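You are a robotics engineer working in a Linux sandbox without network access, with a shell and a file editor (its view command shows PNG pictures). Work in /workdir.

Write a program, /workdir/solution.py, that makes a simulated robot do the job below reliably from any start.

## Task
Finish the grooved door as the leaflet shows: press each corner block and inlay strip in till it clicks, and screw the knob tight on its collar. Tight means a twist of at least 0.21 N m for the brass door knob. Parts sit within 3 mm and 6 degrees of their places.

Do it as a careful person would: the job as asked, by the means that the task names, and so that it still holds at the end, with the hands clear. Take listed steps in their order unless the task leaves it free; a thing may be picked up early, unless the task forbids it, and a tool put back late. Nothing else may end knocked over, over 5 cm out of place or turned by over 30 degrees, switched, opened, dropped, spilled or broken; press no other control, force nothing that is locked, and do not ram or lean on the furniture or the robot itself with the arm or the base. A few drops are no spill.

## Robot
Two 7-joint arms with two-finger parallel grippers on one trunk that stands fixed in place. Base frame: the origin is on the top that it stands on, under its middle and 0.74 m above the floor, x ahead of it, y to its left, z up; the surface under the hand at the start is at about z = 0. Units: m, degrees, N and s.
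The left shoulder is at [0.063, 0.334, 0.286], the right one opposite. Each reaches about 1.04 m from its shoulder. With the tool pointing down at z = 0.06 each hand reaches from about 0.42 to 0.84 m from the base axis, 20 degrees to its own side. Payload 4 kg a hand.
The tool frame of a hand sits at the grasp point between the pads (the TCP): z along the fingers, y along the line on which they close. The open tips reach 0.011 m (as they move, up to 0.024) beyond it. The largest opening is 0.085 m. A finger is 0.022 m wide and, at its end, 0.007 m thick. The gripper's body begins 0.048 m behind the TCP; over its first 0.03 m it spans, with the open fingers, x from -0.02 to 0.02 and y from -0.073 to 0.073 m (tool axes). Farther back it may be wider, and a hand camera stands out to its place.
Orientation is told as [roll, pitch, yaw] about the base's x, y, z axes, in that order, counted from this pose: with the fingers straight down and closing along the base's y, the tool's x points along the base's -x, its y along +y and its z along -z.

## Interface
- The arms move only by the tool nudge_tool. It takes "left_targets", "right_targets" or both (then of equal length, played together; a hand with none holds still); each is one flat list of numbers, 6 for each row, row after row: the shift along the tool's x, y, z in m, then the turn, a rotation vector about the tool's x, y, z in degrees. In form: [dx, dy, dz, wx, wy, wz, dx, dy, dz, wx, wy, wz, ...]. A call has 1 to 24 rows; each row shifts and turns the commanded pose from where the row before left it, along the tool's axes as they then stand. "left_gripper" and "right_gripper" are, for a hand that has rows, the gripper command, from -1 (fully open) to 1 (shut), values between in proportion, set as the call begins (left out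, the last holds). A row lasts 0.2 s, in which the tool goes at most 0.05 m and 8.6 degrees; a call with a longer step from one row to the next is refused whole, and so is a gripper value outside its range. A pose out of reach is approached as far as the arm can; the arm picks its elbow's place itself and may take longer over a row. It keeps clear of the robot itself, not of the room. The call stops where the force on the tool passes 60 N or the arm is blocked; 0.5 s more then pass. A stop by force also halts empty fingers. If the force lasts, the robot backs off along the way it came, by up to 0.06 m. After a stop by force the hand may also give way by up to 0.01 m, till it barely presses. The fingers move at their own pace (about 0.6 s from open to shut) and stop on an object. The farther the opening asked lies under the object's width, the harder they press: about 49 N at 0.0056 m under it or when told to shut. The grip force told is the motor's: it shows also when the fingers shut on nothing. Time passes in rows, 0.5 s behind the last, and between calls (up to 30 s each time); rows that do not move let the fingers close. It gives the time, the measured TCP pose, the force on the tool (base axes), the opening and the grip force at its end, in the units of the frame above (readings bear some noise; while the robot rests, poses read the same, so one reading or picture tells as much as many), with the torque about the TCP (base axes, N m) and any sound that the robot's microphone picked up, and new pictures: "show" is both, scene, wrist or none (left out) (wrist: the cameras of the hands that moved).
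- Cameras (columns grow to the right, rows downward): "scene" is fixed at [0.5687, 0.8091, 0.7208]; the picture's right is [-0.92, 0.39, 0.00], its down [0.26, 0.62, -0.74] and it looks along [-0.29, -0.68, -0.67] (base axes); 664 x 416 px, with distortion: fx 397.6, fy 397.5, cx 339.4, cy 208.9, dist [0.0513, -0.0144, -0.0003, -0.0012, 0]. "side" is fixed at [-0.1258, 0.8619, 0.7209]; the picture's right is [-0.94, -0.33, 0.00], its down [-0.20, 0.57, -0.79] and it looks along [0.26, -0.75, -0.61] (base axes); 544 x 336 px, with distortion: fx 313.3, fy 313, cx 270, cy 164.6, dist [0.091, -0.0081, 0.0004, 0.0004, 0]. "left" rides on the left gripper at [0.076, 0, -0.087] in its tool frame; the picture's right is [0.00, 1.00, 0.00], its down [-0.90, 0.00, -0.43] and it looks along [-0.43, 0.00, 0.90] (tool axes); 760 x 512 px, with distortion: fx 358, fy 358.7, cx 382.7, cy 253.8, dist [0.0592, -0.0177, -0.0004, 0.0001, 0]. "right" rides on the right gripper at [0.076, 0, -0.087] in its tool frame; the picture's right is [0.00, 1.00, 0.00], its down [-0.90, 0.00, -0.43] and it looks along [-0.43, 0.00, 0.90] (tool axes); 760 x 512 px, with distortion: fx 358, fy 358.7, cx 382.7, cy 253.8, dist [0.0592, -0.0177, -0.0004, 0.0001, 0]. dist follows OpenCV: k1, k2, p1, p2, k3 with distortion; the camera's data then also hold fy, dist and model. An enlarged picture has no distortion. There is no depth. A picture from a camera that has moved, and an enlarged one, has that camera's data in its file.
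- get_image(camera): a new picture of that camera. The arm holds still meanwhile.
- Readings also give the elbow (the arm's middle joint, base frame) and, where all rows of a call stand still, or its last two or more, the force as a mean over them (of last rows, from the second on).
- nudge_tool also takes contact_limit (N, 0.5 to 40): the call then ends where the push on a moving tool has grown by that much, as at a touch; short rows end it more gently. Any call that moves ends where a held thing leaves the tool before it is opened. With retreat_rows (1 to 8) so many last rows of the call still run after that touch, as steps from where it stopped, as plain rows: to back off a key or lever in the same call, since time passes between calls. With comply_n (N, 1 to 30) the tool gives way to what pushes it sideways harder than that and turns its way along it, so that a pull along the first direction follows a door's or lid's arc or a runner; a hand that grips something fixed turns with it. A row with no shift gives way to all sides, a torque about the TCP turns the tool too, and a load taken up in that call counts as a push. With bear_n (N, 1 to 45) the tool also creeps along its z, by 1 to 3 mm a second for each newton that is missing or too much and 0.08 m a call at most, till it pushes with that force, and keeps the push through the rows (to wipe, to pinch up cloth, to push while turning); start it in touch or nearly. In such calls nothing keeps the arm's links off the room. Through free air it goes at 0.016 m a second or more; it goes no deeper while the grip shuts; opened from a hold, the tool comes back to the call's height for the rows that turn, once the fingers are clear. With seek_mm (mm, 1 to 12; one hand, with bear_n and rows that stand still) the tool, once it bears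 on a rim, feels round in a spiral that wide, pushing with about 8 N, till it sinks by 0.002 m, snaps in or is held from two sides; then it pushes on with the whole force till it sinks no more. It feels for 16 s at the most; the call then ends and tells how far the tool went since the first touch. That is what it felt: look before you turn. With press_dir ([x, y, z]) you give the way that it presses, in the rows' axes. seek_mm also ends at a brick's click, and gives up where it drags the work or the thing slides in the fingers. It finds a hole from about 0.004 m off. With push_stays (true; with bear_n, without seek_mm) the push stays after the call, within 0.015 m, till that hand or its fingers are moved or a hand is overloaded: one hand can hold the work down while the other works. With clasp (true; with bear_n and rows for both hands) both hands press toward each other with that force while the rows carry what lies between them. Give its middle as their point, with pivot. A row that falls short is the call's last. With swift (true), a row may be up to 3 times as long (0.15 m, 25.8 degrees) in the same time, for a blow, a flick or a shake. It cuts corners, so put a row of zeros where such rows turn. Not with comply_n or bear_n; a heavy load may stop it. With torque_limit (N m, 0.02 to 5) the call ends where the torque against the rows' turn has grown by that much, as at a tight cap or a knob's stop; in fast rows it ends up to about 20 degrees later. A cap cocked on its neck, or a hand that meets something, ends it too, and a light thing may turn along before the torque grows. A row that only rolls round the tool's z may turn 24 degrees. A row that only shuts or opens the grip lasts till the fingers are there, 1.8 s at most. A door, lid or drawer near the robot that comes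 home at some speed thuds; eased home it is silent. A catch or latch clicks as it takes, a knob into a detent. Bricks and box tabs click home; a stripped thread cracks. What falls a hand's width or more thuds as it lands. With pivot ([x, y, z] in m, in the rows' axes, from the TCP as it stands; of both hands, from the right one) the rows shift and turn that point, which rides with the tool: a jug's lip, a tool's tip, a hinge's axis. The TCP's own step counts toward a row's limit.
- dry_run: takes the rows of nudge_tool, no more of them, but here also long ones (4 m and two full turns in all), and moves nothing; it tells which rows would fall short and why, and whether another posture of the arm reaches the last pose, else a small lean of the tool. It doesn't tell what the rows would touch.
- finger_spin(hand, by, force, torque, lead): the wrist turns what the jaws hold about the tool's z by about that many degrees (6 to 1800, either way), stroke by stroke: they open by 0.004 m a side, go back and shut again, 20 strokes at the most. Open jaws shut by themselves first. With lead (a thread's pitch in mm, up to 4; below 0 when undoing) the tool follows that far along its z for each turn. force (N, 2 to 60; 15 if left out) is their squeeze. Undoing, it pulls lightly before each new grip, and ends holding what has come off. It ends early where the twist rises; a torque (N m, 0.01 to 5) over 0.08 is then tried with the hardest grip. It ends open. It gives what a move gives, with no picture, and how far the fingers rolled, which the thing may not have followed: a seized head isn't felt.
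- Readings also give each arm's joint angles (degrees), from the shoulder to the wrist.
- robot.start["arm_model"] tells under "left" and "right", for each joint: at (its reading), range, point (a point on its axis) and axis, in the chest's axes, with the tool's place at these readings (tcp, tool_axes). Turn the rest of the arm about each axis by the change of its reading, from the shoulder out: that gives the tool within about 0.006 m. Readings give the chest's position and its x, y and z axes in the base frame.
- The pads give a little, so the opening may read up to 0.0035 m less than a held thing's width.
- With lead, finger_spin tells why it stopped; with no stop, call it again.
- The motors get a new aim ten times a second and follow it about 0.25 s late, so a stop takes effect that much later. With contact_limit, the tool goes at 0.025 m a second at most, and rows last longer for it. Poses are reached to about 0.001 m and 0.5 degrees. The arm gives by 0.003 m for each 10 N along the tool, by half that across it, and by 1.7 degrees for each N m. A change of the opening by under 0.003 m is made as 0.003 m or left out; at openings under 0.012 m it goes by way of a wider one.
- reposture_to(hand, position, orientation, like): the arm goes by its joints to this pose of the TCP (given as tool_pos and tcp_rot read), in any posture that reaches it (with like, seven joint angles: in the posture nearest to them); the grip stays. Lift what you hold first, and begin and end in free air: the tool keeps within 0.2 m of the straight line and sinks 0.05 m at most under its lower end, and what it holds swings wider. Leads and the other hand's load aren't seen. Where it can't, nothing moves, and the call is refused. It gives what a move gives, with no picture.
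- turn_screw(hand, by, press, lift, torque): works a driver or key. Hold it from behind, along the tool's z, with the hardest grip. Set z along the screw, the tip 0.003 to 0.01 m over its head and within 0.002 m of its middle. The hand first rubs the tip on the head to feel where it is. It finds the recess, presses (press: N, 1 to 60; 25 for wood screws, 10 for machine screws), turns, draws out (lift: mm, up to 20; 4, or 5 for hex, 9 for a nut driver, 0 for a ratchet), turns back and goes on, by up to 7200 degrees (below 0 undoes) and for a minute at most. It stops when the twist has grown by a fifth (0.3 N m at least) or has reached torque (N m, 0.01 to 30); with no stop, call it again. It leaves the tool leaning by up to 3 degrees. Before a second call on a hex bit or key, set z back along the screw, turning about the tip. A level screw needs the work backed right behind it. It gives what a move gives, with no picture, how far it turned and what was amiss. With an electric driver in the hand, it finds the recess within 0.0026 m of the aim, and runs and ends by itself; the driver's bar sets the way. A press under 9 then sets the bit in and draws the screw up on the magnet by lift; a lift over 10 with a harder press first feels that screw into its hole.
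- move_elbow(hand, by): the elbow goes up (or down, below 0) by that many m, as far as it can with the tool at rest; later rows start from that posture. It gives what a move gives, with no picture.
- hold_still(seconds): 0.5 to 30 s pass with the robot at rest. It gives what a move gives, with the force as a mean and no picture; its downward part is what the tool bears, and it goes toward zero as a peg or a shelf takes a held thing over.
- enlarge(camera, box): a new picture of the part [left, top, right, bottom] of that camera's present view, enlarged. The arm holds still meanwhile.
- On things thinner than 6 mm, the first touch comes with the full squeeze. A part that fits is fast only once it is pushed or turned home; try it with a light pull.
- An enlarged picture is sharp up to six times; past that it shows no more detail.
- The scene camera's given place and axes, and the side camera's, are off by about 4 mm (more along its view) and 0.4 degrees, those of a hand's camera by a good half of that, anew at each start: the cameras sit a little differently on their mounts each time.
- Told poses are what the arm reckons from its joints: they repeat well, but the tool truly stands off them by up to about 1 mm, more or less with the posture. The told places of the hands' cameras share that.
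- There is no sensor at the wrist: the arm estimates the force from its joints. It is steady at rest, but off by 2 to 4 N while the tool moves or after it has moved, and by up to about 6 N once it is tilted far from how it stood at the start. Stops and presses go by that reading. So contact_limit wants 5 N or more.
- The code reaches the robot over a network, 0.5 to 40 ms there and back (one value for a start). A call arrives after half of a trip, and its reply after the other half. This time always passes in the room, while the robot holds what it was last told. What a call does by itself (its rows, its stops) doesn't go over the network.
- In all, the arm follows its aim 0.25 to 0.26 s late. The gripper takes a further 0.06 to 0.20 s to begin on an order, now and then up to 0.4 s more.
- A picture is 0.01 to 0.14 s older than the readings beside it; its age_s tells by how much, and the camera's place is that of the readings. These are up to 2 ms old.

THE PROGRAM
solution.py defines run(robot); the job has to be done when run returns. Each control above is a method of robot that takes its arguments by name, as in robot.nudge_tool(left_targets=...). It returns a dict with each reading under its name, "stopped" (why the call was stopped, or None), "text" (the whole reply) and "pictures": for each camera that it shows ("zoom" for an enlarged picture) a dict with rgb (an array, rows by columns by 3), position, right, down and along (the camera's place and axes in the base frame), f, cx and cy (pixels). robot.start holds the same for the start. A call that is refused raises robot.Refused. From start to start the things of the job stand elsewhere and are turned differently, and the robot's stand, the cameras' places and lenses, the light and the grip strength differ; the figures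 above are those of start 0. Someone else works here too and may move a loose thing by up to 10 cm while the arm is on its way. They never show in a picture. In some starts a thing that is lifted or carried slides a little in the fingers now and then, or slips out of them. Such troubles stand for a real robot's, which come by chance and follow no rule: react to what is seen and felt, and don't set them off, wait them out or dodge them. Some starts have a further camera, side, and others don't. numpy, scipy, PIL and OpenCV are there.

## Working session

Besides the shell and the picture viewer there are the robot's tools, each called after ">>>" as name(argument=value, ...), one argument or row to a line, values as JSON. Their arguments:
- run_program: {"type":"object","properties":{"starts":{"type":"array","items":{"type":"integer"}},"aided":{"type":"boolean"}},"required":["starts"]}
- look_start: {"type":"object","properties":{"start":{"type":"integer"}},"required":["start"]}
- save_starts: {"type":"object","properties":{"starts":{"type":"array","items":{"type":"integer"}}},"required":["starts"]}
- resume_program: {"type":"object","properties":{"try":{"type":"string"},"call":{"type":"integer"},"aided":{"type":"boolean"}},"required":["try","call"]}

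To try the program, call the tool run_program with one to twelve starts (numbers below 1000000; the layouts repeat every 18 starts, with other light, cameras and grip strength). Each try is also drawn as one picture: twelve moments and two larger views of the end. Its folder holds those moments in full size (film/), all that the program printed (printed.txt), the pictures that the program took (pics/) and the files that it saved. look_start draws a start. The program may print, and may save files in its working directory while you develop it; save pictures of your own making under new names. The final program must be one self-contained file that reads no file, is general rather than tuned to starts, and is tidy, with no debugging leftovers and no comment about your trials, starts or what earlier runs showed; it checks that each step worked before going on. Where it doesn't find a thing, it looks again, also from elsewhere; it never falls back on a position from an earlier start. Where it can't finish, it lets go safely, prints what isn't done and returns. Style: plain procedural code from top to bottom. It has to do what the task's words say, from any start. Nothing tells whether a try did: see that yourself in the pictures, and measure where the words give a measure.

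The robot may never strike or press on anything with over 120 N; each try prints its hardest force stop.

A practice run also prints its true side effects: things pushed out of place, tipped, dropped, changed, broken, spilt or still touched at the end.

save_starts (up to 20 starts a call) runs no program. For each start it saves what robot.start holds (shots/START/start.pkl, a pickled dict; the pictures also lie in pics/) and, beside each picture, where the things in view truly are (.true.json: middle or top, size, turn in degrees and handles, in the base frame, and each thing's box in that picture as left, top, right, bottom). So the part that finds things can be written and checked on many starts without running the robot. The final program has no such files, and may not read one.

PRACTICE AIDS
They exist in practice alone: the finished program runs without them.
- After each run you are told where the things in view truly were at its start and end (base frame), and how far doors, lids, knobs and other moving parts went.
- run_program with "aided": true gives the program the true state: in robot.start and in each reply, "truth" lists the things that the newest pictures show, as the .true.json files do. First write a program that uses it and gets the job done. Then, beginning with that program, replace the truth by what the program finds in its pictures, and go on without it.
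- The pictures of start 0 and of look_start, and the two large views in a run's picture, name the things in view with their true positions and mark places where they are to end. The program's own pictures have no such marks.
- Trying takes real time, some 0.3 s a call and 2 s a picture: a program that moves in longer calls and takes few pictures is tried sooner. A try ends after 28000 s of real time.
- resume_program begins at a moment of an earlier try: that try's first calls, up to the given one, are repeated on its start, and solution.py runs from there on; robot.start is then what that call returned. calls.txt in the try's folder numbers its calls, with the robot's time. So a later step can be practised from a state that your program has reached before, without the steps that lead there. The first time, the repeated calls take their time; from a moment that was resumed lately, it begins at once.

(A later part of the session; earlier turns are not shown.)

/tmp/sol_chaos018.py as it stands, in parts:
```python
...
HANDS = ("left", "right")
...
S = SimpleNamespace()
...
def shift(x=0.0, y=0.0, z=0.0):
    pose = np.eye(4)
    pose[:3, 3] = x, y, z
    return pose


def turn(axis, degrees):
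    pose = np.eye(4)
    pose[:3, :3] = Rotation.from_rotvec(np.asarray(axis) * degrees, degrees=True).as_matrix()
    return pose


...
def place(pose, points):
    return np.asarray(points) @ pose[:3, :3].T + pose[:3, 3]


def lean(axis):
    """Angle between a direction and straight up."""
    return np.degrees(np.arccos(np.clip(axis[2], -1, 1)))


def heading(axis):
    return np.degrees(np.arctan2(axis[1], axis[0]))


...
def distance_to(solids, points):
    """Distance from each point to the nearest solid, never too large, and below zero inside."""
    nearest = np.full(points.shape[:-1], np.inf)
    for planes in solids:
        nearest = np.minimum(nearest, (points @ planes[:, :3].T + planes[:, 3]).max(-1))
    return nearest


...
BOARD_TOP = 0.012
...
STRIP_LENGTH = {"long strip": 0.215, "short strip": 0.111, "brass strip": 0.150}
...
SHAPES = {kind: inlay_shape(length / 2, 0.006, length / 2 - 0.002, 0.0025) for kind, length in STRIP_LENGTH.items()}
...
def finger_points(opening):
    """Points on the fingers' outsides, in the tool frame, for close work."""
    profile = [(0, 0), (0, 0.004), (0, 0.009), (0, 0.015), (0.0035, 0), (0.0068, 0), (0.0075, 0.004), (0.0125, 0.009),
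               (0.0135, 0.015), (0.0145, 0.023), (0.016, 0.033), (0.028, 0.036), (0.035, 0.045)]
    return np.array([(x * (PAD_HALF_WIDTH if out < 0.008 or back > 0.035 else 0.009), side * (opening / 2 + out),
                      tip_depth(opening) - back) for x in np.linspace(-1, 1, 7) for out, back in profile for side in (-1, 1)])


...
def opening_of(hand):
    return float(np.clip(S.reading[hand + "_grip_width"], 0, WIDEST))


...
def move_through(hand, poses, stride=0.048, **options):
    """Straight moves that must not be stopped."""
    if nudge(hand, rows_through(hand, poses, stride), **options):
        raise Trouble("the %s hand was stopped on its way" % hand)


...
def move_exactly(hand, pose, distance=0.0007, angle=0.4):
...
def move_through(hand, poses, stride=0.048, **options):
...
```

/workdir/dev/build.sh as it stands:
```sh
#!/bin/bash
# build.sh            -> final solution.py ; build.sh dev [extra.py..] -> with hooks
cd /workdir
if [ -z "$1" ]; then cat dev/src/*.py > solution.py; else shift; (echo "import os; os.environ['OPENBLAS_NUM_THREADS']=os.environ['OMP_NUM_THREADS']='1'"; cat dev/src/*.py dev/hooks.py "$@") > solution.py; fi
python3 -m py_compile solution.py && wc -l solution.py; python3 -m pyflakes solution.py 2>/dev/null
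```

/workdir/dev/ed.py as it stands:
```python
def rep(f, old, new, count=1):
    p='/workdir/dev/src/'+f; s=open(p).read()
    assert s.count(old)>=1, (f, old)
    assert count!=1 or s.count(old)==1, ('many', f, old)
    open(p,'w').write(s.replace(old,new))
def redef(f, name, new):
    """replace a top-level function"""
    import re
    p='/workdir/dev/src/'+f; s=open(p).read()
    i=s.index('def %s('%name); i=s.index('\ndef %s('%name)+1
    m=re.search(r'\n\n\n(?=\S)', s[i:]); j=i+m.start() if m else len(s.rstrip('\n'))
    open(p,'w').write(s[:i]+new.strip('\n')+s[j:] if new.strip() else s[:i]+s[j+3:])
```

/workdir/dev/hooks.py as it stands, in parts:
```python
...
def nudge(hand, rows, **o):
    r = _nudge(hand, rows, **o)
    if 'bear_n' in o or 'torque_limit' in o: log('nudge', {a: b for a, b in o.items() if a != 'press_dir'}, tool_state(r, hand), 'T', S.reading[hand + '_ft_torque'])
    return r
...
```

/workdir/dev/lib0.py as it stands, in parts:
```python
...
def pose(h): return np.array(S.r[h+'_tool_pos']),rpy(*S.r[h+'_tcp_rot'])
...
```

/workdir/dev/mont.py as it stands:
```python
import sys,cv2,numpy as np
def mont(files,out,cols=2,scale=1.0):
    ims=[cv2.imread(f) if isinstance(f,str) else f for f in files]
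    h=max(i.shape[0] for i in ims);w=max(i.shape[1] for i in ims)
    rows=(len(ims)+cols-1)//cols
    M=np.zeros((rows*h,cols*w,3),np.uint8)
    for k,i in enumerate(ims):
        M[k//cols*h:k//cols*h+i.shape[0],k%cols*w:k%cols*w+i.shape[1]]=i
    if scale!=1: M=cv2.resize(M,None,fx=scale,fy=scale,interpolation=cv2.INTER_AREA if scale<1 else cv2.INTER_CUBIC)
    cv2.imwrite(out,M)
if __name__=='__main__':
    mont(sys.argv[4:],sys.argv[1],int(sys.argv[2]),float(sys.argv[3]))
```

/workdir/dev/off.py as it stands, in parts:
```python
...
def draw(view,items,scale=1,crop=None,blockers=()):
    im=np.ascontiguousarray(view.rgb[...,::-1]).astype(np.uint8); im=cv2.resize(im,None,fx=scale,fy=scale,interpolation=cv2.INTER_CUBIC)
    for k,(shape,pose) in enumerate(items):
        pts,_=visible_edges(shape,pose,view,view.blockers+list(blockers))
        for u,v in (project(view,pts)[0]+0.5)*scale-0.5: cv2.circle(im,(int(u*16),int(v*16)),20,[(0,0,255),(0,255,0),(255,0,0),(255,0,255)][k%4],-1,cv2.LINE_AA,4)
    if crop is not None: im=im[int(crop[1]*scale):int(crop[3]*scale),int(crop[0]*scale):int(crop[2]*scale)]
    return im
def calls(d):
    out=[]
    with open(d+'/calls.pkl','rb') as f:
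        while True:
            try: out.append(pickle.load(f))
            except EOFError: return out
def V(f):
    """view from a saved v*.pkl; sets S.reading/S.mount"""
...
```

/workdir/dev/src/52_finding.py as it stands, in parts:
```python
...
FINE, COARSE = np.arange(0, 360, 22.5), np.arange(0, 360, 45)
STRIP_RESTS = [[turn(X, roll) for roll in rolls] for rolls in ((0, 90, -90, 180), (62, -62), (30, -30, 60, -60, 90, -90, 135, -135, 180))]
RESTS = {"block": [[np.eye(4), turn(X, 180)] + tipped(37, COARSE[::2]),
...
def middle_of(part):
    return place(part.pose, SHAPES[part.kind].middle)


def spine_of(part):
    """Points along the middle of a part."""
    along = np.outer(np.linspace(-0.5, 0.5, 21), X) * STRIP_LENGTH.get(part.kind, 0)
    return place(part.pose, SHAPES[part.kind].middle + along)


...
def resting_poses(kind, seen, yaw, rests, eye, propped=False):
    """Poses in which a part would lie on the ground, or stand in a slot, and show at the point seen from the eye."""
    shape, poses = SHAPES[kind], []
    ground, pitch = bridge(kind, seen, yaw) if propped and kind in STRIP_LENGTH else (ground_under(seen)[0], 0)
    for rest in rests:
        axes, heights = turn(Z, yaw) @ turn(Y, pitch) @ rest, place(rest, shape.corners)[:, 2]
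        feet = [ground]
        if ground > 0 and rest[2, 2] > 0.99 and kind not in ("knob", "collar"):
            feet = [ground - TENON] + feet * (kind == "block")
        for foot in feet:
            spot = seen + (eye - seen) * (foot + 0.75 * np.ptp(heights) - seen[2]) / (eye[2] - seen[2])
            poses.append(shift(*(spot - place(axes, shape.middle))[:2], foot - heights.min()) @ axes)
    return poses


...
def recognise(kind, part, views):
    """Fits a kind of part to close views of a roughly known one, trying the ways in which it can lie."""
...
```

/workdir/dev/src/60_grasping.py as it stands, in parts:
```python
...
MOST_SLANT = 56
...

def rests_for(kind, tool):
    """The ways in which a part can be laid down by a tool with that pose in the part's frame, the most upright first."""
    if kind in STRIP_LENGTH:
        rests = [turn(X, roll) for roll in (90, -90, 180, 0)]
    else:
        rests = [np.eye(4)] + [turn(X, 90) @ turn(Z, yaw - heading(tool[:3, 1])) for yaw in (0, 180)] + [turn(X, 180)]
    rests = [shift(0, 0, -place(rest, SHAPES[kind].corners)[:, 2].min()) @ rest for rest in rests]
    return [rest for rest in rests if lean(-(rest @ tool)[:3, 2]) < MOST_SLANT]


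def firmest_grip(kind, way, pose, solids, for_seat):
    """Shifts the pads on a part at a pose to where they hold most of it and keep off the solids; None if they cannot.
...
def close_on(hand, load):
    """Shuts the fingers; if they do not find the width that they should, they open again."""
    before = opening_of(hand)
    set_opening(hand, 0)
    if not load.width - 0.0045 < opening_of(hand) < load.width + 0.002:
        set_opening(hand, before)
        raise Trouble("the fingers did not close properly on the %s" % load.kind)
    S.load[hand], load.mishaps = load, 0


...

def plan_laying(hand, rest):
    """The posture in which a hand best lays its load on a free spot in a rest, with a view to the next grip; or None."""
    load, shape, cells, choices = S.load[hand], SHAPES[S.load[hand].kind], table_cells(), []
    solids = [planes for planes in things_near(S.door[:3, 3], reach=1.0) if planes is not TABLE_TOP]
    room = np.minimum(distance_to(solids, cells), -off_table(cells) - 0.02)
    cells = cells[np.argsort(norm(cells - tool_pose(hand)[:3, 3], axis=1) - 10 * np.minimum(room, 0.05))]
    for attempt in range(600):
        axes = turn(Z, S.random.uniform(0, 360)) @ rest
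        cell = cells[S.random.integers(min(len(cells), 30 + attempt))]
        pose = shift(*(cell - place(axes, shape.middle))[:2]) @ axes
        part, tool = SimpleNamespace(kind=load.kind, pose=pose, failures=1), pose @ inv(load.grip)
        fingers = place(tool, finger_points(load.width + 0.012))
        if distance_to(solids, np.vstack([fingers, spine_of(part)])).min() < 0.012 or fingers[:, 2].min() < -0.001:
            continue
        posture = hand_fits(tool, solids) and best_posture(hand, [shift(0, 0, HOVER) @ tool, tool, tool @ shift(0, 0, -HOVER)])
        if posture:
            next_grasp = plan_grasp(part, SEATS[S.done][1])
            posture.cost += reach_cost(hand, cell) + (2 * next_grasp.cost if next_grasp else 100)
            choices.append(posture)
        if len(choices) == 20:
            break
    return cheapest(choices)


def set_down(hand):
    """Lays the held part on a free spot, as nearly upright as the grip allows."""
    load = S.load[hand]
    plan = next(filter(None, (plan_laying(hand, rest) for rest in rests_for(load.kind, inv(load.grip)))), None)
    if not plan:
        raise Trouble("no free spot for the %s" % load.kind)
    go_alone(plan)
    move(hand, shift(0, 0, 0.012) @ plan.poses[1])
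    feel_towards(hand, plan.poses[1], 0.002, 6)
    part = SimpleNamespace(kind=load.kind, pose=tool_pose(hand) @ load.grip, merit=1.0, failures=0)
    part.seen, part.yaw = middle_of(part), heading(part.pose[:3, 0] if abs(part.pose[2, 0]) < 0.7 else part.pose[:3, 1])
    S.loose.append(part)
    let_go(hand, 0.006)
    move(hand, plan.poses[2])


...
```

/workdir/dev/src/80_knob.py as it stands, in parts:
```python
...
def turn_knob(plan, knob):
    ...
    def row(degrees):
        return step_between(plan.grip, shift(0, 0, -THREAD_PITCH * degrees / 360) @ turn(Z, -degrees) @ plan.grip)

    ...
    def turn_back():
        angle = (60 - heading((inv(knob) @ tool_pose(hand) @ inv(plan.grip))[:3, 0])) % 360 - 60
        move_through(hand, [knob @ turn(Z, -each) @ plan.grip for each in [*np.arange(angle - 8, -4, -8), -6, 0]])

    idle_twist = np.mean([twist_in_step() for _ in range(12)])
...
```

```bash
cd /workdir; cat dev/src/50_vision*; cat dev/off.py dev/kn.py dev/lg.sh
```

```text
# ---------------------------------------------------------------- pictures and fitting shapes to them

CELL = 0.002


def make_view(picture, hand=None):
    """A picture with its camera's pose, ready for measuring."""
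    camera = np.eye(4)
    camera[:3] = np.column_stack([picture[key] for key in ("right", "down", "along", "position")])
    camera[:3, :3] = Rotation.from_matrix(camera[:3, :3]).as_matrix()
    rgb = np.asarray(picture["rgb"], np.float32)
    view = SimpleNamespace(rgb=rgb, tone=cv2.GaussianBlur(np.log(rgb + 30), (0, 0), 0.8), camera=camera, hand=hand,
                           focal=np.array([picture["f"], picture.get("fy", picture["f"])]),
                           centre=np.array([picture["cx"], picture["cy"]]) - 0.5,
                           distortion=np.array(picture.get("dist", np.zeros(5)), float))
    if hand:
        view.tool = tool_pose(hand)
        view.camera = view.tool @ S.mount[hand]
        own = arm_solids(hand)
        view.blockers = own[:2] + own[4:] + arm_solids(OTHER[hand]) + MAST
    else:
        view.blockers = arm_solids("left") + arm_solids("right") + MAST
    view.eye = view.camera[:3, 3]
    return view


def project(view, points):
    """Pixels and depths of points."""
    local = (points - view.eye) @ view.camera[:3, :3]
    depth = np.maximum(local[..., 2], 1e-3)
    x, y = np.clip(local[..., 0] / depth, -2, 2), np.clip(local[..., 1] / depth, -2, 2)
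    k1, k2, p1, p2, _ = view.distortion
    r2 = np.minimum(x * x + y * y, 2.5)
    radial = 1 + k1 * r2 + k2 * r2 * r2
    bent = np.stack([x * radial + 2 * p1 * x * y + p2 * (r2 + 2 * x * x),
                     y * radial + 2 * p2 * x * y + p1 * (r2 + 2 * y * y)], -1)
    return bent * view.focal + view.centre, depth


def in_picture(view, pixels, border=3):
    return ((pixels > border) & (pixels < np.array(view.rgb.shape[1::-1]) - 1 - border)).all(-1)


def sample(image, pixels):
    flat = pixels.reshape(len(pixels), -1, 2).astype(np.float32)
    values = cv2.remap(image, flat, None, cv2.INTER_LINEAR, borderMode=cv2.BORDER_REPLICATE)
    return values.reshape(pixels.shape[:-1] + image.shape[2:])


def visible_edges(shape, pose, view, blockers):
    """Points and directions of the shape's edges that the view can show."""
    eye = place(inv(pose), view.eye)
    sight = eye - shape.points
    front, next_front = (shape.faces * sight).sum(1) > 0, (shape.next_faces * sight).sum(1) > 0
    points = place(pose, shape.points)
    keep = np.where(shape.smooth, front != next_front, front | next_front) & in_picture(view, project(view, points)[0])
    keep[keep] = ~hidden(shape.solids, shape.points[keep], eye, -5e-5)
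    keep[keep] = ~hidden(blockers, points[keep], view.eye, 3e-4)
    return points[keep], shape.tangents[keep] @ pose[:3, :3].T


def nearby_edges(view, points, tangents, reach, count=6):
    """Searches across each model edge for edges in the picture.

    Gives the direction of the search in space, the offsets and strengths of what was found, and a pixel's size.
    """
    pixels, depth = project(view, points)
    along = project(view, points + 1e-4 * tangents)[0] - pixels
    along /= norm(along, axis=1, keepdims=True) + 1e-12
    across = along[:, ::-1] * [-1, 1]
    pixel_size = depth / view.focal[0]
    span = int(np.clip(reach / np.median(pixel_size), 4, 70))
    grid = (pixels[:, None, None] + np.arange(-span, span + 1)[:, None, None] * across[:, None, None]
            + np.array([-3, -1.5, 0, 1.5, 3])[:, None] * along[:, None, None])
    tones = sample(view.tone, grid)
    profile = tones.mean(2)
    slope = norm(profile[:, 2:] - profile[:, :-2], axis=-1) / 2
    slant = norm(tones[:, 1:-1, -1] - tones[:, 1:-1, 0], axis=-1) / 6
    before, peak, after = slope[:, :-2], slope[:, 1:-1], slope[:, 2:]
    sharpness = np.where((peak > before) & (peak >= after), np.maximum(peak - slant[:, 1:-1], 0), 0)
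    offsets = np.arange(2 - span, span - 1) + np.clip((before - after) / (2 * (before - 2 * peak + after) - 1e-9), -1, 1)
    best = np.argsort(-sharpness, 1)[:, :count]
    pad = ((0, 0), (0, count - best.shape[1]))
    sharpness = np.pad(np.take_along_axis(sharpness, best, 1), pad)
    offsets = np.pad(np.take_along_axis(offsets, best, 1), pad) * pixel_size[:, None]
    slope_of_ray = (((pixels - view.centre) / view.focal) * across).sum(1)
    direction = np.c_[across, -slope_of_ray] @ view.camera[:3, :3].T
    return direction, offsets, sharpness ** 2 / (sharpness ** 2 + 0.018 ** 2), pixel_size


def fit(shape, pose, views, spread, blurs, axes=None, blockers=()):
    """Moves a shape until its edges lie on edges in the views.

    spread holds the first guess's uncertainty in shifts along and turns about the axes; blurs are the stages'
    tolerances, from coarse to fine. The result tells the pose, which share of the visible edges was found, and a
    score that grows with what was found and falls with what was missed.
    """
    axes = np.eye(3) if axes is None else axes[:3, :3]
    spread = np.maximum(np.r_[spread[:3], np.radians(spread[3:])], 1e-7)
    total = np.zeros(6)
    random = np.random.default_rng(0)
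    for blur in blurs:
        middle = place(pose, shape.middle)
        found = []
        for view in views:
            points, tangents = visible_edges(shape, pose, view, view.blockers + list(blockers))
            if len(points):
                direction, *rest = nearby_edges(view, points, tangents, 5 * blur)
                found.append((np.c_[direction @ axes, np.cross(points - middle, direction) @ axes], *rest))
        if sum(len(each[0]) for each in found) < 8:
            return SimpleNamespace(pose=pose, share=0.0, score=0.0, count=0)
        lever, offsets, strength, pixel_size = (np.concatenate(each) for each in zip(*found))
        width = np.maximum(blur, 0.7 * pixel_size)[:, None]

        def closeness(expected):
            return strength * np.exp(-0.5 * ((offsets - expected[..., None]) / width) ** 2)

        trials = random.normal(size=(150, 6)) * np.minimum(spread, 2 * blur / (np.abs(lever).max(0) + 1e-9))
        trials[0] = 0
        merit = closeness(trials @ lever.T).max(-1).sum(1) - (((trials + total) / spread) ** 2).sum(1)
        step = trials[merit.argmax()]
        for _ in range(5):
            weights = closeness(lever @ step) ** 2
            aim = (weights * offsets).sum(1) / (weights.sum(1) + 1e-9)
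            trust = np.sqrt(weights.max(1)) / width[:, 0] ** 2
            step = np.linalg.solve(lever.T @ (lever * trust[:, None]) + np.diag(2 / spread ** 2),
                                   lever.T @ (trust * aim) - 2 * total / spread ** 2)
        total += step
        pose = shift(*(middle + axes @ step[:3])) @ turn(axes @ np.degrees(step[3:]), 1.0) @ shift(*-middle) @ pose
    support = closeness(lever @ step).max(-1)
    return SimpleNamespace(pose=pose, share=support.mean(), score=(support - 0.3).sum(), count=len(support))


def best_fit(shape, guesses, *arguments):
    return max((fit(shape, guess, *arguments) for guess in guesses), key=lambda result: result.score)


def slope_map(views, area, height, colour):
    """Which way a colour grows across a level area, as the views show it together; views from above count most."""
    xs, ys = (np.arange(low, high, CELL) for low, high in area)
    points = np.stack(np.broadcast_arrays(xs[None], ys[:, None], height), -1)
    coarse = points[::4, ::4]
    slopes, weights = np.zeros((len(ys), len(xs), 2), np.float32), np.full((len(ys), len(xs), 1), 0.002, np.float32)
    for view in views:
        valid = in_picture(view, project(view, coarse)[0], 6)
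        valid[valid] = ~hidden(view.blockers + S.leaflet, coarse[valid], view.eye, 0.002)
        if valid.any():
            steepness = (view.eye[2] - height) / norm(view.eye - coarse, axis=-1)
            weight = (cv2.erode(valid.astype(np.uint8), np.ones((2, 2))) * steepness ** 8).repeat(4, 0).repeat(4, 1)
            plan = cv2.GaussianBlur(sample(view.tone @ np.float32(colour), project(view, points)[0]), (0, 0), 0.9)
            slope = np.stack(np.gradient(plan)[::-1], -1)
            weight = weight[:len(ys), :len(xs), None]
            slopes += weight * slope / np.sqrt((slope ** 2).sum(-1, keepdims=True) + 0.03 ** 2)
            weights += weight
    return slopes / weights


def match_outline(views, area, height, colour, size, yaws, count=1):
    """The places in an area where a rectangle (two sizes) or a disc (one) stands out by its colour, the best first."""
    if len(size) == 1:
        sides = [(normal, [normal * size[0] / 2]) for normal in lathe((0, 1), sides=16)]
    else:
        sides = [(sign * normal, (sign * normal / 2 + np.outer(np.linspace(-0.4, 0.4, samples), along)) * [*size, 0])
                 for sign in (-1, 1) for normal, along, samples in
                 ((X, Y, 3 + int(size[1] / 0.015)), (Y, X, 3 + int(size[0] / 0.015)))]
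    slopes = slope_map(views, area, height, colour)
    rows, columns = slopes.shape[:2]
    reach = int(norm(size) / 2 / CELL) + 2
    slope_x, slope_y = (np.pad(slopes[..., k], reach) for k in (0, 1))
    best, best_yaw = np.full((rows, columns), -1, np.float32), np.zeros((rows, columns))
    for yaw in yaws:
        response, turned = np.zeros_like(best), turn(Z, yaw)
        for normal, points in sides:
            inwards = -place(turned, normal) / len(points) / len(sides)
            rise = cv2.addWeighted(slope_x, inwards[0], slope_y, inwards[1], 0)
            for column, row, _ in np.round(place(turned, points) / CELL).astype(int) + reach:
                response += rise[row:row + rows, column:column + columns]
        best_yaw[response > best] = yaw
        best = np.maximum(best, response)
    matches = []
    for _ in range(count):
        row, column = np.unravel_index(best.argmax(), best.shape)
        pose = shift(area[0][0] + column * CELL, area[1][0] + row * CELL) @ turn(Z, best_yaw[row, column])
        matches.append(SimpleNamespace(pose=pose, height=height, response=float(best[row, column])))
        ends = place(pose, np.outer([-0.5, 0.5], X) * (size[0] - size[-1]))[:, :2] - [area[0][0], area[1][0]]
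        cv2.line(best, *np.round(ends / CELL).astype(int).tolist(), -1.0, int(1.3 * size[-1] / CELL))
    return matches


"""offline helpers: load the source parts and saved pictures"""
import glob,pickle,json,os,sys,time
for f in sorted(glob.glob('/workdir/dev/src/*.py')): exec(compile(open(f).read(),f,'exec'),globals())
np.set_printoptions(precision=4,suppress=True,linewidth=170)
sys.path.insert(0,'/workdir/dev')
from mont import mont
def L(f): return pickle.load(open(f,'rb'))
if 'tool_pose' not in globals():
    def tool_pose(h):
        T=shift(*S.reading[h+'_tool_pos']); T[:3,:3]=Rotation.from_euler('xyz',S.reading[h+'_tcp_rot'],degrees=True).as_matrix()@np.diag([-1.,1,-1]); return T
    def opening_of(h): return S.reading[h+'_grip_width']
S.mount={h:CAMERA_MOUNT for h in HANDS}; S.done=0; S.not_there=[]; S.hunches=[]; S.shunned=[]; S.leaflet_pose=None; S.random=np.random.default_rng(0)
def draw(view,items,scale=1,crop=None,blockers=()):
    im=np.ascontiguousarray(view.rgb[...,::-1]).astype(np.uint8); im=cv2.resize(im,None,fx=scale,fy=scale,interpolation=cv2.INTER_CUBIC)
    for k,(shape,pose) in enumerate(items):
        pts,_=visible_edges(shape,pose,view,view.blockers+list(blockers))
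        for u,v in (project(view,pts)[0]+0.5)*scale-0.5: cv2.circle(im,(int(u*16),int(v*16)),20,[(0,0,255),(0,255,0),(255,0,0),(255,0,255)][k%4],-1,cv2.LINE_AA,4)
    if crop is not None: im=im[int(crop[1]*scale):int(crop[3]*scale),int(crop[0]*scale):int(crop[2]*scale)]
    return im
def calls(d):
    out=[]
    with open(d+'/calls.pkl','rb') as f:
        while True:
            try: out.append(pickle.load(f))
            except EOFError: return out
def V(f):
    """view from a saved v*.pkl; sets S.reading/S.mount"""
    d=L(f); p=dict(d['picture']); p['rgb']=cv2.imdecode(p['rgb'],1)[...,::-1]
    S.reading=d['reading']
    for k,x in d['S'].items():
        if x is not None: setattr(S,k,x)
    if d['S'].get('seated') is not None: S.done=len(d['S']['seated'])
    v=make_view(p,d['hand']); v.tag=d['tag']; v.truth=d['truth']; v.reading=d['reading']; v.file=f
    return v
def views(d,tag=None):
    out=[]
    for f in sorted(glob.glob(d+'/v*.pkl')):
        t=L(f)['tag']; t=t if isinstance(t,str) else t[0]
        if tag is None or t==tag: out.append(V(f))
    return out
SURVEYS=sorted(glob.glob('/workdir/runs/00[678]_start*'),key=lambda d:int(d.split('start')[-1]))
KIND={'corner block':'block','long inlay strip':'long strip','short inlay strip':'short strip','brass inlay strip':'brass strip','knob collar':'collar','brass door knob':'knob','leaflet':'leaflet','grooved laminate door':'door','short strip board':'short board','long strip board':'long board'}
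def all_truth(d):
    T={}
    for f in sorted(glob.glob(d+'/v*.pkl')):
        for t in L(f)['truth']: T[(t['name'],tuple(np.round(t['centre'][:2],2)))]=dict(t,kind=KIND[t['name']])
    out=[]
    for t in T.values():
        if not any(o['kind']==t['kind'] and norm(np.subtract(o['centre'],t['centre']))<0.005 for o in out): out.append(t)
    return out
cv2.setNumThreads(1)
_st=L('/workdir/shots/0/start.pkl')
S.lens={h:SimpleNamespace(rgb=np.zeros((512,760,3)),focal=np.array([358.,358.]),centre=np.array([380.,256.]),distortion=np.array([0.05,-0.017,0,0,0])) for h in HANDS}
exec(open('/workdir/dev/off.py').read())
for d in sys.argv[1:]:
    C=calls(d); out=[]; line=''
    idx=[i for i,(n,k,r) in enumerate(C) if 'torque_limit' in k]
    if not idx: continue
    print(d)
    h='left' if 'left_targets' in C[idx[0]][1] else 'right'
    for i in range(idx[0],min(len(C),idx[-1]+25)):
        n,k,r=C[i]
        if n!='nudge_tool' or h+'_targets' not in k: continue
        t=k[h+'_targets']; Tz=r[h+'_ft_torque'][2]; yaw=r[h+'_tcp_rot'][2]
        if 'torque_limit' in k: line+=' [%s %.0f %.2f]'%('STOP' if r['stopped'] else 'end',yaw,Tz)
        elif len(t)==6 and 2<abs(t[5])<4: line+=' %.2f'%Tz
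        elif k.get(h+'_gripper')==1: line+=' |shut %.2f'%Tz
        elif h+'_gripper' in k: line+=' open %.2f'%Tz
    print(line.replace(' |','\n   '))
#!/bin/bash
# lg.sh run from to : compact log between sim times
awk -v a=${2:-0} -v b=${3:-99999} '{t=substr($1,2)+0; if (t>=a && t<=b) print}' $1/log.txt | grep -v -e "\['head pan, tilt: [^']*'\]$" -e '< recognise' -e '> fetch' -e '> find' -e '< find' -e '> pick_up' -e '< pick_up' -e 'the force on the tool changed' -e '< press ->' -e '< insert' | sed -e 's/  */ /g' -e 's/; the commanded pose.*//' -e 's/merit=[0-9.]*//' -e 's/kind=//g' -e 's/pose=//g' | cut -c1-${W:-175}
```

```bash
cd /workdir; cat > /tmp/a.py <<'E'
exec(open('/workdir/dev/off.py').read())
C=calls('runs/027_start206')
for i in range(561,581):
    n,k,r=C[i]
    t=np.array(k.get('right_targets',[])).reshape(-1,6)
    print(i+1,n,len(t),{a:b for a,b in k.items() if 'targets' not in a}, r['t'], r['right_tool_pos'], r['right_tcp_rot'], r['right_force'], r['right_grip_width'], (t[0]*[1e3,1e3,1e3,1,1,1]).round(2) if len(t) else '')
E
python3 /tmp/a.py
```

```text
562 nudge_tool 1 {'right_gripper': 1.0} 716.6 [0.3315, -0.1071, 0.065] [0.1, 0.2, -104.2] [-1.4, 3.1, 0.9] 0.0293 [0. 0. 0. 0. 0. 0.]
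563 nudge_tool 24 {'torque_limit': 0.4} 721.9 [0.3294, -0.112, 0.0648] [0.1, 0.3, 75.2] [-3.3, -9.2, 2.7] 0.0293 [-0.    0.    0.02  0.    0.    7.5 ]
564 nudge_tool 1 {'right_gripper': 0.014084507042253613} 723.5 [0.3294, -0.1121, 0.0648] [0.1, 0.2, 75.1] [-0.6, -0.4, 0.2] 0.042 [0. 0. 0. 0. 0. 0.]
565 nudge_tool 24 {} 728.8 [0.334, -0.105, 0.0656] [0.2, 0.4, -98.3] [-0.5, 0.5, -0.3] 0.042 [-3.23 -0.7   0.08  0.11 -0.19 -8.  ]
566 nudge_tool 1 {} 729.5 [0.3335, -0.1049, 0.0651] [0.1, 0.4, -104.7] [0.5, -0.3, -1.0] 0.042 [0. 0. 0. 0. 0. 6.]
567 nudge_tool 1 {'right_gripper': 1.0} 730.5 [0.3319, -0.1045, 0.0651] [0.0, 0.3, -104.6] [-1.9, -0.1, 0.0] 0.0297 [0. 0. 0. 0. 0. 0.]
568 nudge_tool 1 {'right_gripper': 1.0} 731.2 [0.3319, -0.1045, 0.0651] [0.0, 0.3, -104.6] [-1.7, -0.1, -0.2] 0.0297 [0. 0. 0. 0. 0. 0.]
569 nudge_tool 24 {'torque_limit': 0.4} 736.6 [0.33, -0.1136, 0.0643] [0.3, 0.8, 75.1] [-4.7, -15.4, 6.2] 0.0293 [-0.    0.    0.02  0.    0.    7.5 ]
570 nudge_tool 1 {'right_gripper': 0.014084507042253613} 737.9 [0.33, -0.1135, 0.0643] [0.3, 0.7, 75.0] [0.0, 1.9, 0.3] 0.042 [0. 0. 0. 0. 0. 0.]
571 nudge_tool 24 {} 743.2 [0.3345, -0.1006, 0.0658] [0.4, 1.1, -98.4] [0.4, 1.9, 0.2] 0.042 [-4.42  0.25 -0.46  0.35 -0.68 -8.  ]
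572 nudge_tool 1 {} 744.0 [0.3336, -0.1, 0.0653] [0.4, 1.1, -104.4] [0.8, 1.6, 1.8] 0.042 [ 0. -0.  0.  0.  0.  6.]
573 nudge_tool 1 {'right_gripper': 1.0} 744.9 [0.3336, -0.1006, 0.0656] [0.3, 1.0, -104.3] [-1.3, 1.6, 2.9] 0.0297 [0. 0. 0. 0. 0. 0.]
574 nudge_tool 1 {'right_gripper': 1.0} 745.7 [0.3336, -0.1006, 0.0656] [0.3, 1.0, -104.3] [-1.7, 1.4, 2.8] 0.0297 [0. 0. 0. 0. 0. 0.]
575 nudge_tool 24 {'torque_limit': 0.4} 752.6 [0.329, -0.1157, 0.0651] [0.0, 0.8, 74.9] [-5.7, -27.0, 7.5] 0.0288 [-0.    0.    0.02  0.    0.    7.5 ]
576 nudge_tool 1 {'right_gripper': 0.014084507042253613} 754.4 [0.3291, -0.1156, 0.0651] [0.1, 0.8, 74.8] [0.1, 1.1, -0.5] 0.0416 [0. 0. 0. 0. 0. 0.]
577 nudge_tool 24 {} 759.7 [0.3357, -0.0933, 0.0654] [0.8, 1.7, -98.3] [1.7, 1.3, 1.0] 0.0416 [-6.7  -0.06  0.3   0.16 -0.79 -8.  ]
578 nudge_tool 1 {} 760.5 [0.3357, -0.0935, 0.0649] [0.4, 1.9, -104.1] [1.1, 0.1, 0.7] 0.0416 [ 0.  0.  0.  0. -0.  6.]
579 nudge_tool 1 {'right_gripper': 1.0} 761.9 [0.3377, -0.0863, 0.0663] [0.5, 2.8, -103.9] [2.3, 10.6, 1.8] 0.0 [0. 0. 0. 0. 0. 0.]
580 nudge_tool 1 {'right_gripper': 0.023474178403755874} 763.5 [0.3378, -0.086, 0.0663] [0.5, 2.9, -103.9] [0.6, -0.5, 1.5] 0.042 [0. 0. 0. 0. 0. 0.]
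581 hold_still 0 {'seconds': 1} 765.0 [0.3378, -0.086, 0.0663] [0.5, 2.9, -103.9] [0.6, -0.5, 1.5] 0.042 
```

```bash
cd /workdir; for d in runs/027_start*; do echo "== $d"; grep -h -e TROUBLE -e END $d/log.txt | cut -c1-140 | awk '{k=$0; sub(/^\[[0-9]+ #[0-9]+\] */,"",k); if(!(k in s)){o[++n]=k; f[k]=$1}; s[k]++} END{for(i=1;i<=n;i++) print "   ",f[o[i]],s[o[i]]"x",o[i]}'; done
```

```text
== runs/027_start200
    [558 1x X move_through TROUBLE the right hand was stopped on its way
    [630 1x X missed_seat TROUBLE the collar is not in its seat
    [632 13x X set_down TROUBLE no free spot for the collar
    [665 1x END seated 9 cpu 46
== runs/027_start201
    [192 2x X move_through TROUBLE the right hand was stopped on its way
    [634 2x X close_on TROUBLE the fingers did not close properly on the brass strip
    [663 11x X set_down TROUBLE no free spot for the brass strip
    [709 1x END seated 8 cpu 52
== runs/027_start202
    [521 1x X pick_up TROUBLE the short strip is no longer where it was
    [970 1x END seated 11 cpu 59
== runs/027_start203
    [60 1x X pick_up TROUBLE the block is no longer where it was
    [893 1x END seated 11 cpu 52
== runs/027_start204
    [170 1x X close_on TROUBLE the fingers did not close properly on the block
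    [898 1x END seated 11 cpu 53
== runs/027_start205
    [119 1x X move_through TROUBLE the right hand was stopped on its way
    [301 2x X close_on TROUBLE the fingers did not close properly on the long strip
    [1056 1x END seated 11 cpu 58
== runs/027_start206
    [764 2x X close_on TROUBLE the fingers did not close properly on the knob
    [961 1x END seated 11 cpu 46
== runs/027_start207
    [898 1x END seated 11 cpu 45
== runs/027_start208
    [372 1x X close_on TROUBLE the fingers did not close properly on the long strip
    [386 1x X see_load TROUBLE the long strip was not made out in the hand
    [397 1x X move_through TROUBLE the left hand was stopped on its way
    [982 1x END seated 11 cpu 57
== runs/027_start209
    [454 1x X pick_up TROUBLE the short strip is no longer where it was
    [981 1x END seated 11 cpu 59
== runs/027_start82
    [842 1x END seated 11 cpu 43
== runs/027_start93
    [145 1x X close_on TROUBLE the fingers did not close properly on the block
    [163 3x X move_through TROUBLE the right hand was stopped on its way
    [721 1x X move_through TROUBLE the left hand was stopped on its way
    [1148 1x END seated 11 cpu 79
```

```bash
cd /workdir; W=220 dev/lg.sh runs/027_start93 125 215; echo; W=220 dev/lg.sh runs/027_start204 150 200
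```

```text
[134 #75] < examine -> True {block P([ 345. -388.1 0.2]|[-0. 0.2 48.5]) } v27 (cpu 1.7)
[134 #75] < plan_grasp -> {hand=right joints=[-35. 26. -30. 132. 29. 28. 29.] cost=2.3223 gap=0.0738 load={block grip=P([-0. 0. 31.6]|[180. 0. 0.])} opening=0.0380}
[142 #82] < feel_towards -> 0.0004 P([ 345.3 -387.9 31.5]|[179.6 0.4 48.5]) F[0.1, 1.5, 1.0] w0.0377 
[145 #84] X close_on TROUBLE the fingers did not close properly on the block
[145 #84] > back_off
[147 #86] > fit_part block P([ -68. -120. 12.]|[0. 0. 0.])
[150 #89] < examine -> True {block P([ 289.1 -418.4 0.1]|[ 0. 0.1 41.5]) } v29 (cpu 1.6)
[150 #89] < plan_grasp -> {hand=right joints=[-29. 28. 0. 126. -7. 41. -13.] cost=2.3979 gap=0.0734 load={block grip=P([ 2.6 0. 34.3]|[165. 0. -90.])} opening=0.0380}
[159 #96] < feel_towards -> 0.0005 P([ 293.9 -422.7 34.1]|[179.9 15.1 -48.5]) F[0.5, 0.4, 1.3] w0.0384 
[161 #98] < close_on -> None P([ 293.9 -422.6 34.1]|[179.9 15.1 -48.5]) F[-0.1, 0.1, 1.5] w0.0241 
[163 #100] ! nudge_tool: ['stopped in row 2 (right hand): the held thing left the tool
[163 #100] X move_through TROUBLE the right hand was stopped on its way
[163 #100] > back_off
[165 #101] > fit_part block P([ -68. -120. 12.]|[0. 0. 0.])
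[165 #101] > search_near [ 0.2935 -0.4225 0.091 ]
[173 #108] < examine -> True {block P([ 263.7 -446.8 16.1]|[-179.5 0.2 36.6]) } v33 (cpu 1.7)
[173 #108] < plan_grasp -> {hand=right joints=[ 26. 51. 30. 112. 4. 59. -144.] cost=13.8281 gap=0.0404 load={block grip=P([ 4.1 -0. 18.6]|[ -0. 45. 180.])} opening=0.0380}
[184 #114] < feel_towards -> 0.0011 P([ 277.2 -437.4 24.8]|[ 178.9 -45.1 -142.8]) F[0.6, 1.1, 0.4] w0.0384 
[185 #116] < close_on -> None P([ 277.2 -437.5 25.2]|[ 179. -45.2 -142.9]) F[1.3, 0.8, 1.4] w0.0241 
[188 #119] < see_load -> P([ 263.9 -446.2 73.6]|[-179.4 0.1 36.2]) grip change [ 0.15 0.54 -0.69 0.08 -0.05 0.17] share 0.78 n 97 v35 
[188 #119] > set_down
[188 #119] < plan_laying -> {hand=right joints=[-140. 41. 0. 129. -27. 54. -6.] cost=23.8530 gap=0.0127} (cpu 4.0)
[195 #120] < take_posture right [ 1.5336 17.5098 39.4799 125.4144 -7.2229 55.825 -105.5443] -> None 
[198 #121] < take_posture right [-29.2328 -14.8805 35.5597 132.9287 -12.5459 54.7501 -78.7885] -> None 
[201 #122] < take_posture right [-83.0941 7.0939 18.263 137.0543 -20.2962 56.2711 -43.9113] -> None 
[204 #123] < take_posture right [-136.9555 29.0683 0.9662 141.1799 -28.0466 57.7921 -9.034 ] -> None 
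[205 #124] < take_posture right [-139.6896 41.4294 0. 128.791 -27.3166 53.5582 -6.3261] -> None 
[208 #126] < feel_towards -> 0.0007 P([ 23.6 -511.6 28.5]|[-179.9 44.8 -170.9]) F[-0.5, 2.2, 3.4] w0.0241 
[213 #129] < take_posture right [-137.5752 5.862 5.619 143. -20.7267 25.454 -29.7338] -> None 

[157 #108] < examine -> True {block P([ 597.1 -199. 0.1]|[ 0.2 0.2 30.9]) } v34 (cpu 1.8)
[157 #108] < plan_grasp -> {hand=right joints=[13. 46. 0. 81. -0. 53. 18.] cost=1.7562 gap=0.0664 load={block grip=P([ 0. 0. 31.6]|[180. 0. 0.])} opening=0.0380}
[168 #117] < feel_towards -> 0.0009 P([ 598. -198.4 32.2]|[-179.4 0.3 30.9]) F[-1.0, -0.4, 0.4] w0.0374 
[170 #119] X close_on TROUBLE the fingers did not close properly on the block
[170 #119] > back_off
[173 #121] > fit_part block P([ 68. 120. 12.]|[0. 0. 0.])
[175 #122] < take_posture right [ 41.7547 20.2576 7.461 106.2054 -1.1351 50.7325 18.2128] -> None 
[177 #123] < take_posture right [ 68.0385 18.9526 0. 141.6732 -3.6835 34.2885 -4.7233] -> None 
[178 #125] < examine -> True {block P([ 79.1 -218.4 0. ]|[ 0.2 0.1 64.5]) } v36 (cpu 1.7)
[178 #125] < plan_grasp -> {hand=right joints=[ 70. 32. 0. 133. -4. 45. -2.] cost=4.0750 gap=0.0254 load={block grip=P([ 5. 0. 36.3]|[180. 30. 0.])} opening=0.0380}
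[186 #132] < feel_towards -> 0.0009 P([ 85.4 -206.6 33.2]|[-179.7 30.5 64.5]) F[3.1, 1.4, 0.1] w0.0378 
[188 #134] < close_on -> None P([ 85.4 -206.6 33.2]|[-179.9 30.1 64.4]) F[2.9, 0.8, 0.4] w0.0242 
[190 #137] < see_load -> P([ 80.1 -217.3 58.2]|[ 0.2 -0. 64.1]) grip change [ 0.61 -0.14 0.6 0.13 0.11 -0.36] share 0.80 n 99 v38 
[196 #138] > insert
[196 #139] < see_load -> P([397.8 271.6 84.5]|[ -0.1 0.3 -89.9]) grip change [-0.05 0.01 0.04 0.06 0.25 -0.04] share 0.86 n 99 v39 
[196 #140] < see_door -> P([330.1 150.7 -0.2]|[ 0.2 -0. -0. ]) share 0.89 n 173 v40 
[196 #140] < aim -> P([398.2 258.2 45. ]|[179.9 30.1 -89.9]) to go [37.15 -0.63 62.01 0.21 0.12 0.05] 
[198 #142] < feel_towards -> 0.0004 P([398.4 257.9 54.9]|[179.7 30.1 -90.2]) F[-1.4, 1.0, -1.1] w0.0242 
[199 #144] < see_load -> P([398.3 270.6 22.5]|[ -0.1 0.2 -90.2]) grip change [-0.08 -0.01 -0.04 -0.02 -0. -0.01] share 0.88 n 99 v41 
[199 #145] < see_door -> P([329.8 150.3 -0.5]|[ 0.2 -0.1 0.1]) share 0.86 n 162 v42 
[199 #145] < aim -> P([397.6 257.9 44.8]|[179.9 30.1 -89.7]) to go [ 5.44 0.66 8.98 -0.08 0.04 -0.35] 
```

```bash
cd /workdir; cat > /tmp/e.py <<'E'
exec(open('/workdir/dev/ed.py').read())
redef('60_grasping.py','rests_for','''
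def rests_for(kind, tool):
    """The ways in which a part can be laid down by a tool with that pose in the part's frame, the most upright first."""
    if kind in STRIP_LENGTH:
        rests = [turn(X, roll) for roll in (90, -90, 180, 0)]
    else:
        rests = [np.eye(4)] + [turn(X, 90) @ turn(Z, yaw - heading(tool[:3, 1])) for yaw in (0, 180)] + [turn(X, 180)]
    rests = [shift(0, 0, -place(rest, SHAPES[kind].corners)[:, 2].min()) @ rest for rest in rests]
    slants = [lean(-(rest @ tool)[:3, 2]) for rest in rests]
    return [rest for rest, slant in zip(rests, slants) if slant <= max(MOST_SLANT, min(slants))]
''')
rep('60_grasping.py','load.width - 0.0045 < opening_of(hand)','load.width - 0.0036 < opening_of(hand)')
rep('60_grasping.py','''def plan_laying(hand, rest):''','''def overhang(load, rest):
    """How far the finger tips reach below a held part in a rest."""
    return max(0.0, -place(rest @ inv(load.grip), finger_points(load.width))[:, 2].min())


def plan_laying(hand, rest):''')
rep('60_grasping.py','''        part, tool = SimpleNamespace(kind=load.kind, pose=pose, failures=1), pose @ inv(load.grip)
        fingers = place(tool, finger_points(load.width + 0.012))
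        if distance_to(solids, np.vstack([fingers, spine_of(part)])).min() < 0.012 or fingers[:, 2].min() < -0.001:
            continue
''','''        part, tool = SimpleNamespace(kind=load.kind, pose=pose, failures=1), shift(0, 0, overhang(load, rest)) @ pose @ inv(load.grip)
        if distance_to(solids, np.vstack([place(tool, finger_points(load.width + 0.012)), spine_of(part)])).min() < 0.012:
            continue
''')
rep('60_grasping.py','''    plan = next(filter(None, (plan_laying(hand, rest) for rest in rests_for(load.kind, inv(load.grip)))), None)
''','''    rests = sorted(rests_for(load.kind, inv(load.grip)), key=lambda rest: max(overhang(load, rest), 0.004))
    plan = next(filter(None, (plan_laying(hand, rest) for rest in rests)), None)
''')
rep('52_finding.py','''feet * (kind == "block")''','''feet * bool(kind == "block" or ground > BOARD_TOP + 0.003)''')
rep('52_finding.py','''(30, -30, 60, -60, 90, -90, 135, -135, 180))]''','''(0, 30, -30, 60, -60, 90, -90, 135, -135, 180))]''')
rep('80_knob.py','''        move_through(hand, [knob @ turn(Z, -each) @ plan.grip for each in [*np.arange(angle - 8, -4, -8), -6, 0]])
''','''        move_through(hand, [knob @ turn(Z, -each) @ plan.grip for each in [*np.arange(angle - 8, -4, -8), -6]])
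        move_exactly(hand, knob @ turn(Z, 6) @ plan.grip, 0.0008, 1)
        nudge(hand, [row(6)])
''')
E
python3 /tmp/e.py; dev/build.sh dev; grep -n "STRIP_RESTS =" dev/src/52_finding.py; cat dev/t7.py | head -40
```

```text
2112 solution.py
29:STRIP_RESTS = [[turn(X, roll) for roll in rolls] for rolls in ((0, 90, -90, 180), (62, -62), (0, 30, -30, 60, -60, 90, -90, 135, -135, 180))]
exec(open('/workdir/dev/off.py').read())
half=int(sys.argv[1])
G=L('/tmp/groups.pkl'); seen=set(); k=0
for g in G:
    od=[t for t in g['truth'] if t['ondoor'] and 'strip' in t['kind']]
    if not od or g['tag']!='search_near': continue
    key=(g['files'][0].split('/')[1],g['done'],len(od))
    if key in seen: continue
    seen.add(key); k+=1
    if k%2!=half: continue
    vs=[V(f) for f in g['files']]; S.not_there=[]
    table=table_area(); c=np.array(od[0]['centre'])
    parts,hunches=find_parts(vs,np.clip(c[:2,None]+[-0.2,0.2],table[:,:1],table[:,1:]))
    for t in od:
        for p in parts:
            if p.kind==t['kind'] and norm((middle_of(p)-c)[:2])<0.014:
                vs.sort(key=lambda v:norm(v.eye-c)); out=[]
                for vv in (vs[:1],vs[:2]):
                    r=recognise(p.kind,p,vv)
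                    if r.share>0.35 and len(vv)==1: p.seen=middle_of(r)
                    out.append('share %.2f'%r.share+(' prop %d err %s tilt %.0f'%(r.propped,((middle_of(r)-t['centre'])*1e3).round(1),lean(r.pose[:3,2])) if r.share else ''))
                print(g['files'][0][5:-4],t['kind'],'z%.0f t%d'%(t['centre'][2]*1e3,t['tilt']),' || '.join(out))
```

```bash
cd /workdir; W=200 dev/lg.sh runs/027_start201 560 665 | cut -c1-200
```

```text
[561 #402] < feel_towards -> 0.0004 P([360.2 414.9 26.8]|[-179.2 -0.3 -37.8]) F[0.5, 0.0, -0.1] w0.0299 
[563 #404] < close_on -> None P([360.2 414.8 26.8]|[-179.2 -0.3 -37.8]) F[0.2, -0.1, 1.1] w0.016 
[565 #407] < see_load -> P([324.6 453.5 63.6]|[-90.6 -0.1 142.2]) grip change [-0.36 -0.21 0.08 0.19 0.23 -0.8 ] share 0.74 n 96 v84 
[565 #407] < plan_handover -> {giving={hand=left joints=[ 17. 34. 0. 116. -72. 47. 49.] cost=0.3146 gap=0.0587} taking={hand=right joints=[ 3. 12. 0. 135. -67. 49. 45.] cost=1.0038 gap=0.0243} load={b
[565 #407] > hand_over
[574 #412] < see_load -> P([364. -7.1 118. ]|[-44.9 1.5 175.8]) grip change [-1.15 2.48 -0.15 -0.04 -0.06 2.68] share 0.90 n 76 v85 
[575 #414] < see_load -> P([363.7 -7.1 118.4]|[-45.3 1.6 175.6]) grip change [ 0.25 -0.51 0.16 -0.36 0.25 0. ] share 0.89 n 68 v86 
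[577 #415] < feel_towards -> 0.0005 P([350.4 -29.1 140.7]|[-134.7 -1.8 -4.3]) F[-0.2, 1.3, 0.6] w0.0275 
[579 #417] < close_on -> None P([350.9 -30. 140.6]|[-134.7 -1.8 -4.3]) F[0.2, 1.6, 1.5] w0.0121 
[581 #420] < see_load -> P([363.6 -7.3 117.5]|[-45.2 1.7 175.9]) grip change [ 0.56 -0.06 -0.93 0.08 -0.22 0.22] share 0.88 n 70 v87 
[589 #422] ! nudge_tool: ['stopped in row 14 (right hand): the held thing left the tool
[589 #422] X move_through TROUBLE the right hand was stopped on its way
[589 #422] > back_off
[590 #423] > fit_part brass strip P([ 0. 0. 12.]|[ 0. 0. 90.])
[590 #423] > search_near [ 0.2813 -0.0094 0.1205]
[601 #430] < examine -> True {brass strip P([275.9 -10.6 24.1]|[-89.5 0.1 84.9]) } v90 
[601 #430] < plan_grasp -> {hand=right joints=[ 75. 27. 30. 125. -24. 34. 57.] cost=6.0200 gap=0.0859 load={brass strip grip=P([52.5 8. 19.9]|[90. -0. 0.])} opening=0.0300}
[611 #439] < feel_towards -> 0.0005 P([262.9 -60.8 46. ]|[-179.5 1.4 84.9]) F[-0.4, 1.2, -0.3] w0.0304 
[613 #441] < close_on -> None P([262.9 -60.8 46.1]|[-179.5 1.4 84.9]) F[-0.4, 1.3, -0.5] w0.0121 
[615 #444] < see_load -> P([277.3 -9.6 84.4]|[-88.6 0.2 85.2]) grip change [ 0.32 -2.1 -2.41 0.7 -0.17 -1.55] share 0.62 n 46 v92 
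[615 #444] < plan_handover -> {giving={hand=right joints=[ 14. 38. 0. 96. -20. 84. 66.] cost=0.2808 gap=0.0829} taking={hand=left joints=[ 94. 16. 0. 125. 69. 50. -38.] cost=1.2533 gap=0.0232} load={b
[615 #444] > hand_over
[628 #450] < see_load -> P([345.1 -98.2 150.7]|[-47.3 -0.4 72. ]) grip change [-0.05 -0.22 1.31 0.62 -0.42 -0.05] share 0.65 n 74 v93 
[629 #452] < see_load -> P([345.3 -98.2 150.3]|[-46.8 -0.8 72.4]) grip change [ 0.01 0.19 -0.51 0.57 -0.6 -0.05] share 0.62 n 66 v94 
[631 #453] < feel_towards -> 0.0011 P([326. -81.1 173.4]|[-133.4 1.1 -107.5]) F[-1.5, 0.2, 0.0] w0.0281 
[634 #456] X close_on TROUBLE the fingers did not close properly on the brass strip
[634 #456] > back_off
[636 #458] > fit_part brass strip P([ 0. 0. 12.]|[ 0. 0. 90.])
[636 #459] < see_load -> P([347. -96.7 150.8]|[-46.9 0.2 71.7]) grip change [ 1.84 -1.38 -0.81 -0.17 1.2 0.2 ] share 0.59 n 48 v95 
[636 #459] < plan_handover -> {giving={hand=right joints=[ 5. 33. 0. 102. -28. 84. 62.] cost=0.1468 gap=0.1077} taking={hand=left joints=[ 61. 3. -15. 125. 56. 30. 7.] cost=0.9653 gap=0.0244} load={br
[636 #459] > hand_over
[653 #466] < see_load -> P([ 350. -112.1 181.2]|[-41. -0.8 53.6]) grip change [-2.11 0.83 1.13 0.07 -1.25 -0.11] share 0.56 n 74 v96 
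[654 #468] < see_load -> P([ 348.8 -112.6 181.2]|[-39.7 -1.2 53.9]) grip change [-1.45 -0.01 0.25 1.27 -0.5 -0.01] share 0.57 n 66 v97 
[657 #469] < feel_towards -> 0.0004 P([338.3 -92.3 206.3]|[-140.2 1.3 -126.3]) F[-1.5, 0.8, -0.2] w0.0284 
[659 #470] ! nudge_tool: ['stopped in row 1 (left hand): the held thing left the tool
[660 #471] X close_on TROUBLE the fingers did not close properly on the brass strip
[660 #471] > back_off
[663 #473] > fit_part brass strip P([ 0. 0. 12.]|[ 0. 0. 90.])
[663 #473] > set_down
[663 #473] < plan_laying -> None 
[663 #473] X set_down TROUBLE no free spot for the brass strip
[663 #473] > back_off
```

```bash
cd /workdir; cat > /tmp/a.py <<'E'
exec(open('/workdir/dev/off.py').read())
v=V('runs/027_start201/v090.pkl')
for p in S.loose+[None]:
    if p: print(p.kind,middle_of(p))
p=[p for p in S.loose if p.kind=='brass strip'][0]
r=recognise('brass strip',p,[v])
print(r.share,r.score,r.propped,middle_of(r),lean(r.pose[:3,2]))
cv2.imwrite('/tmp/o.png',draw(v,[(SHAPES['brass strip'],r.pose)],1.5))
# laying tests
for f,h in (('runs/027_start201/v097.pkl','right'),):
    v=V(f); load=S.load[h]
    for rest in rests_for(load.kind,inv(load.grip)):
        t=time.time(); pl=plan_laying(h,rest); print(overhang(load,rest), pl and pl.cost, time.time()-t)
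fs=sorted(glob.glob('runs/027_start200/v*.pkl')); v=V(fs[-1]); print(v.tag)
for h in HANDS:
    load=S.load[h]
    if load:
        for rest in rests_for(load.kind,inv(load.grip)):
            t=time.time(); pl=plan_laying(h,rest); print(overhang(load,rest), pl and pl.cost, time.time()-t)
E
python3 /tmp/a.py
```

```text
brass strip [ 0.2629 -0.0093  0.02  ]
knob [ 0.5054 -0.3164  0.015 ]
collar [ 0.1193 -0.2106  0.004 ]
0.91030591326021 63.47181497906185 False [ 0.2645 -0.0092  0.026 ] 0.39676482160007687
0.0007774171451046877 14.012421131050075 0.9897034168243408
fit_part
0.003740476636818084 3.412005951374635 6.206398963928223
```

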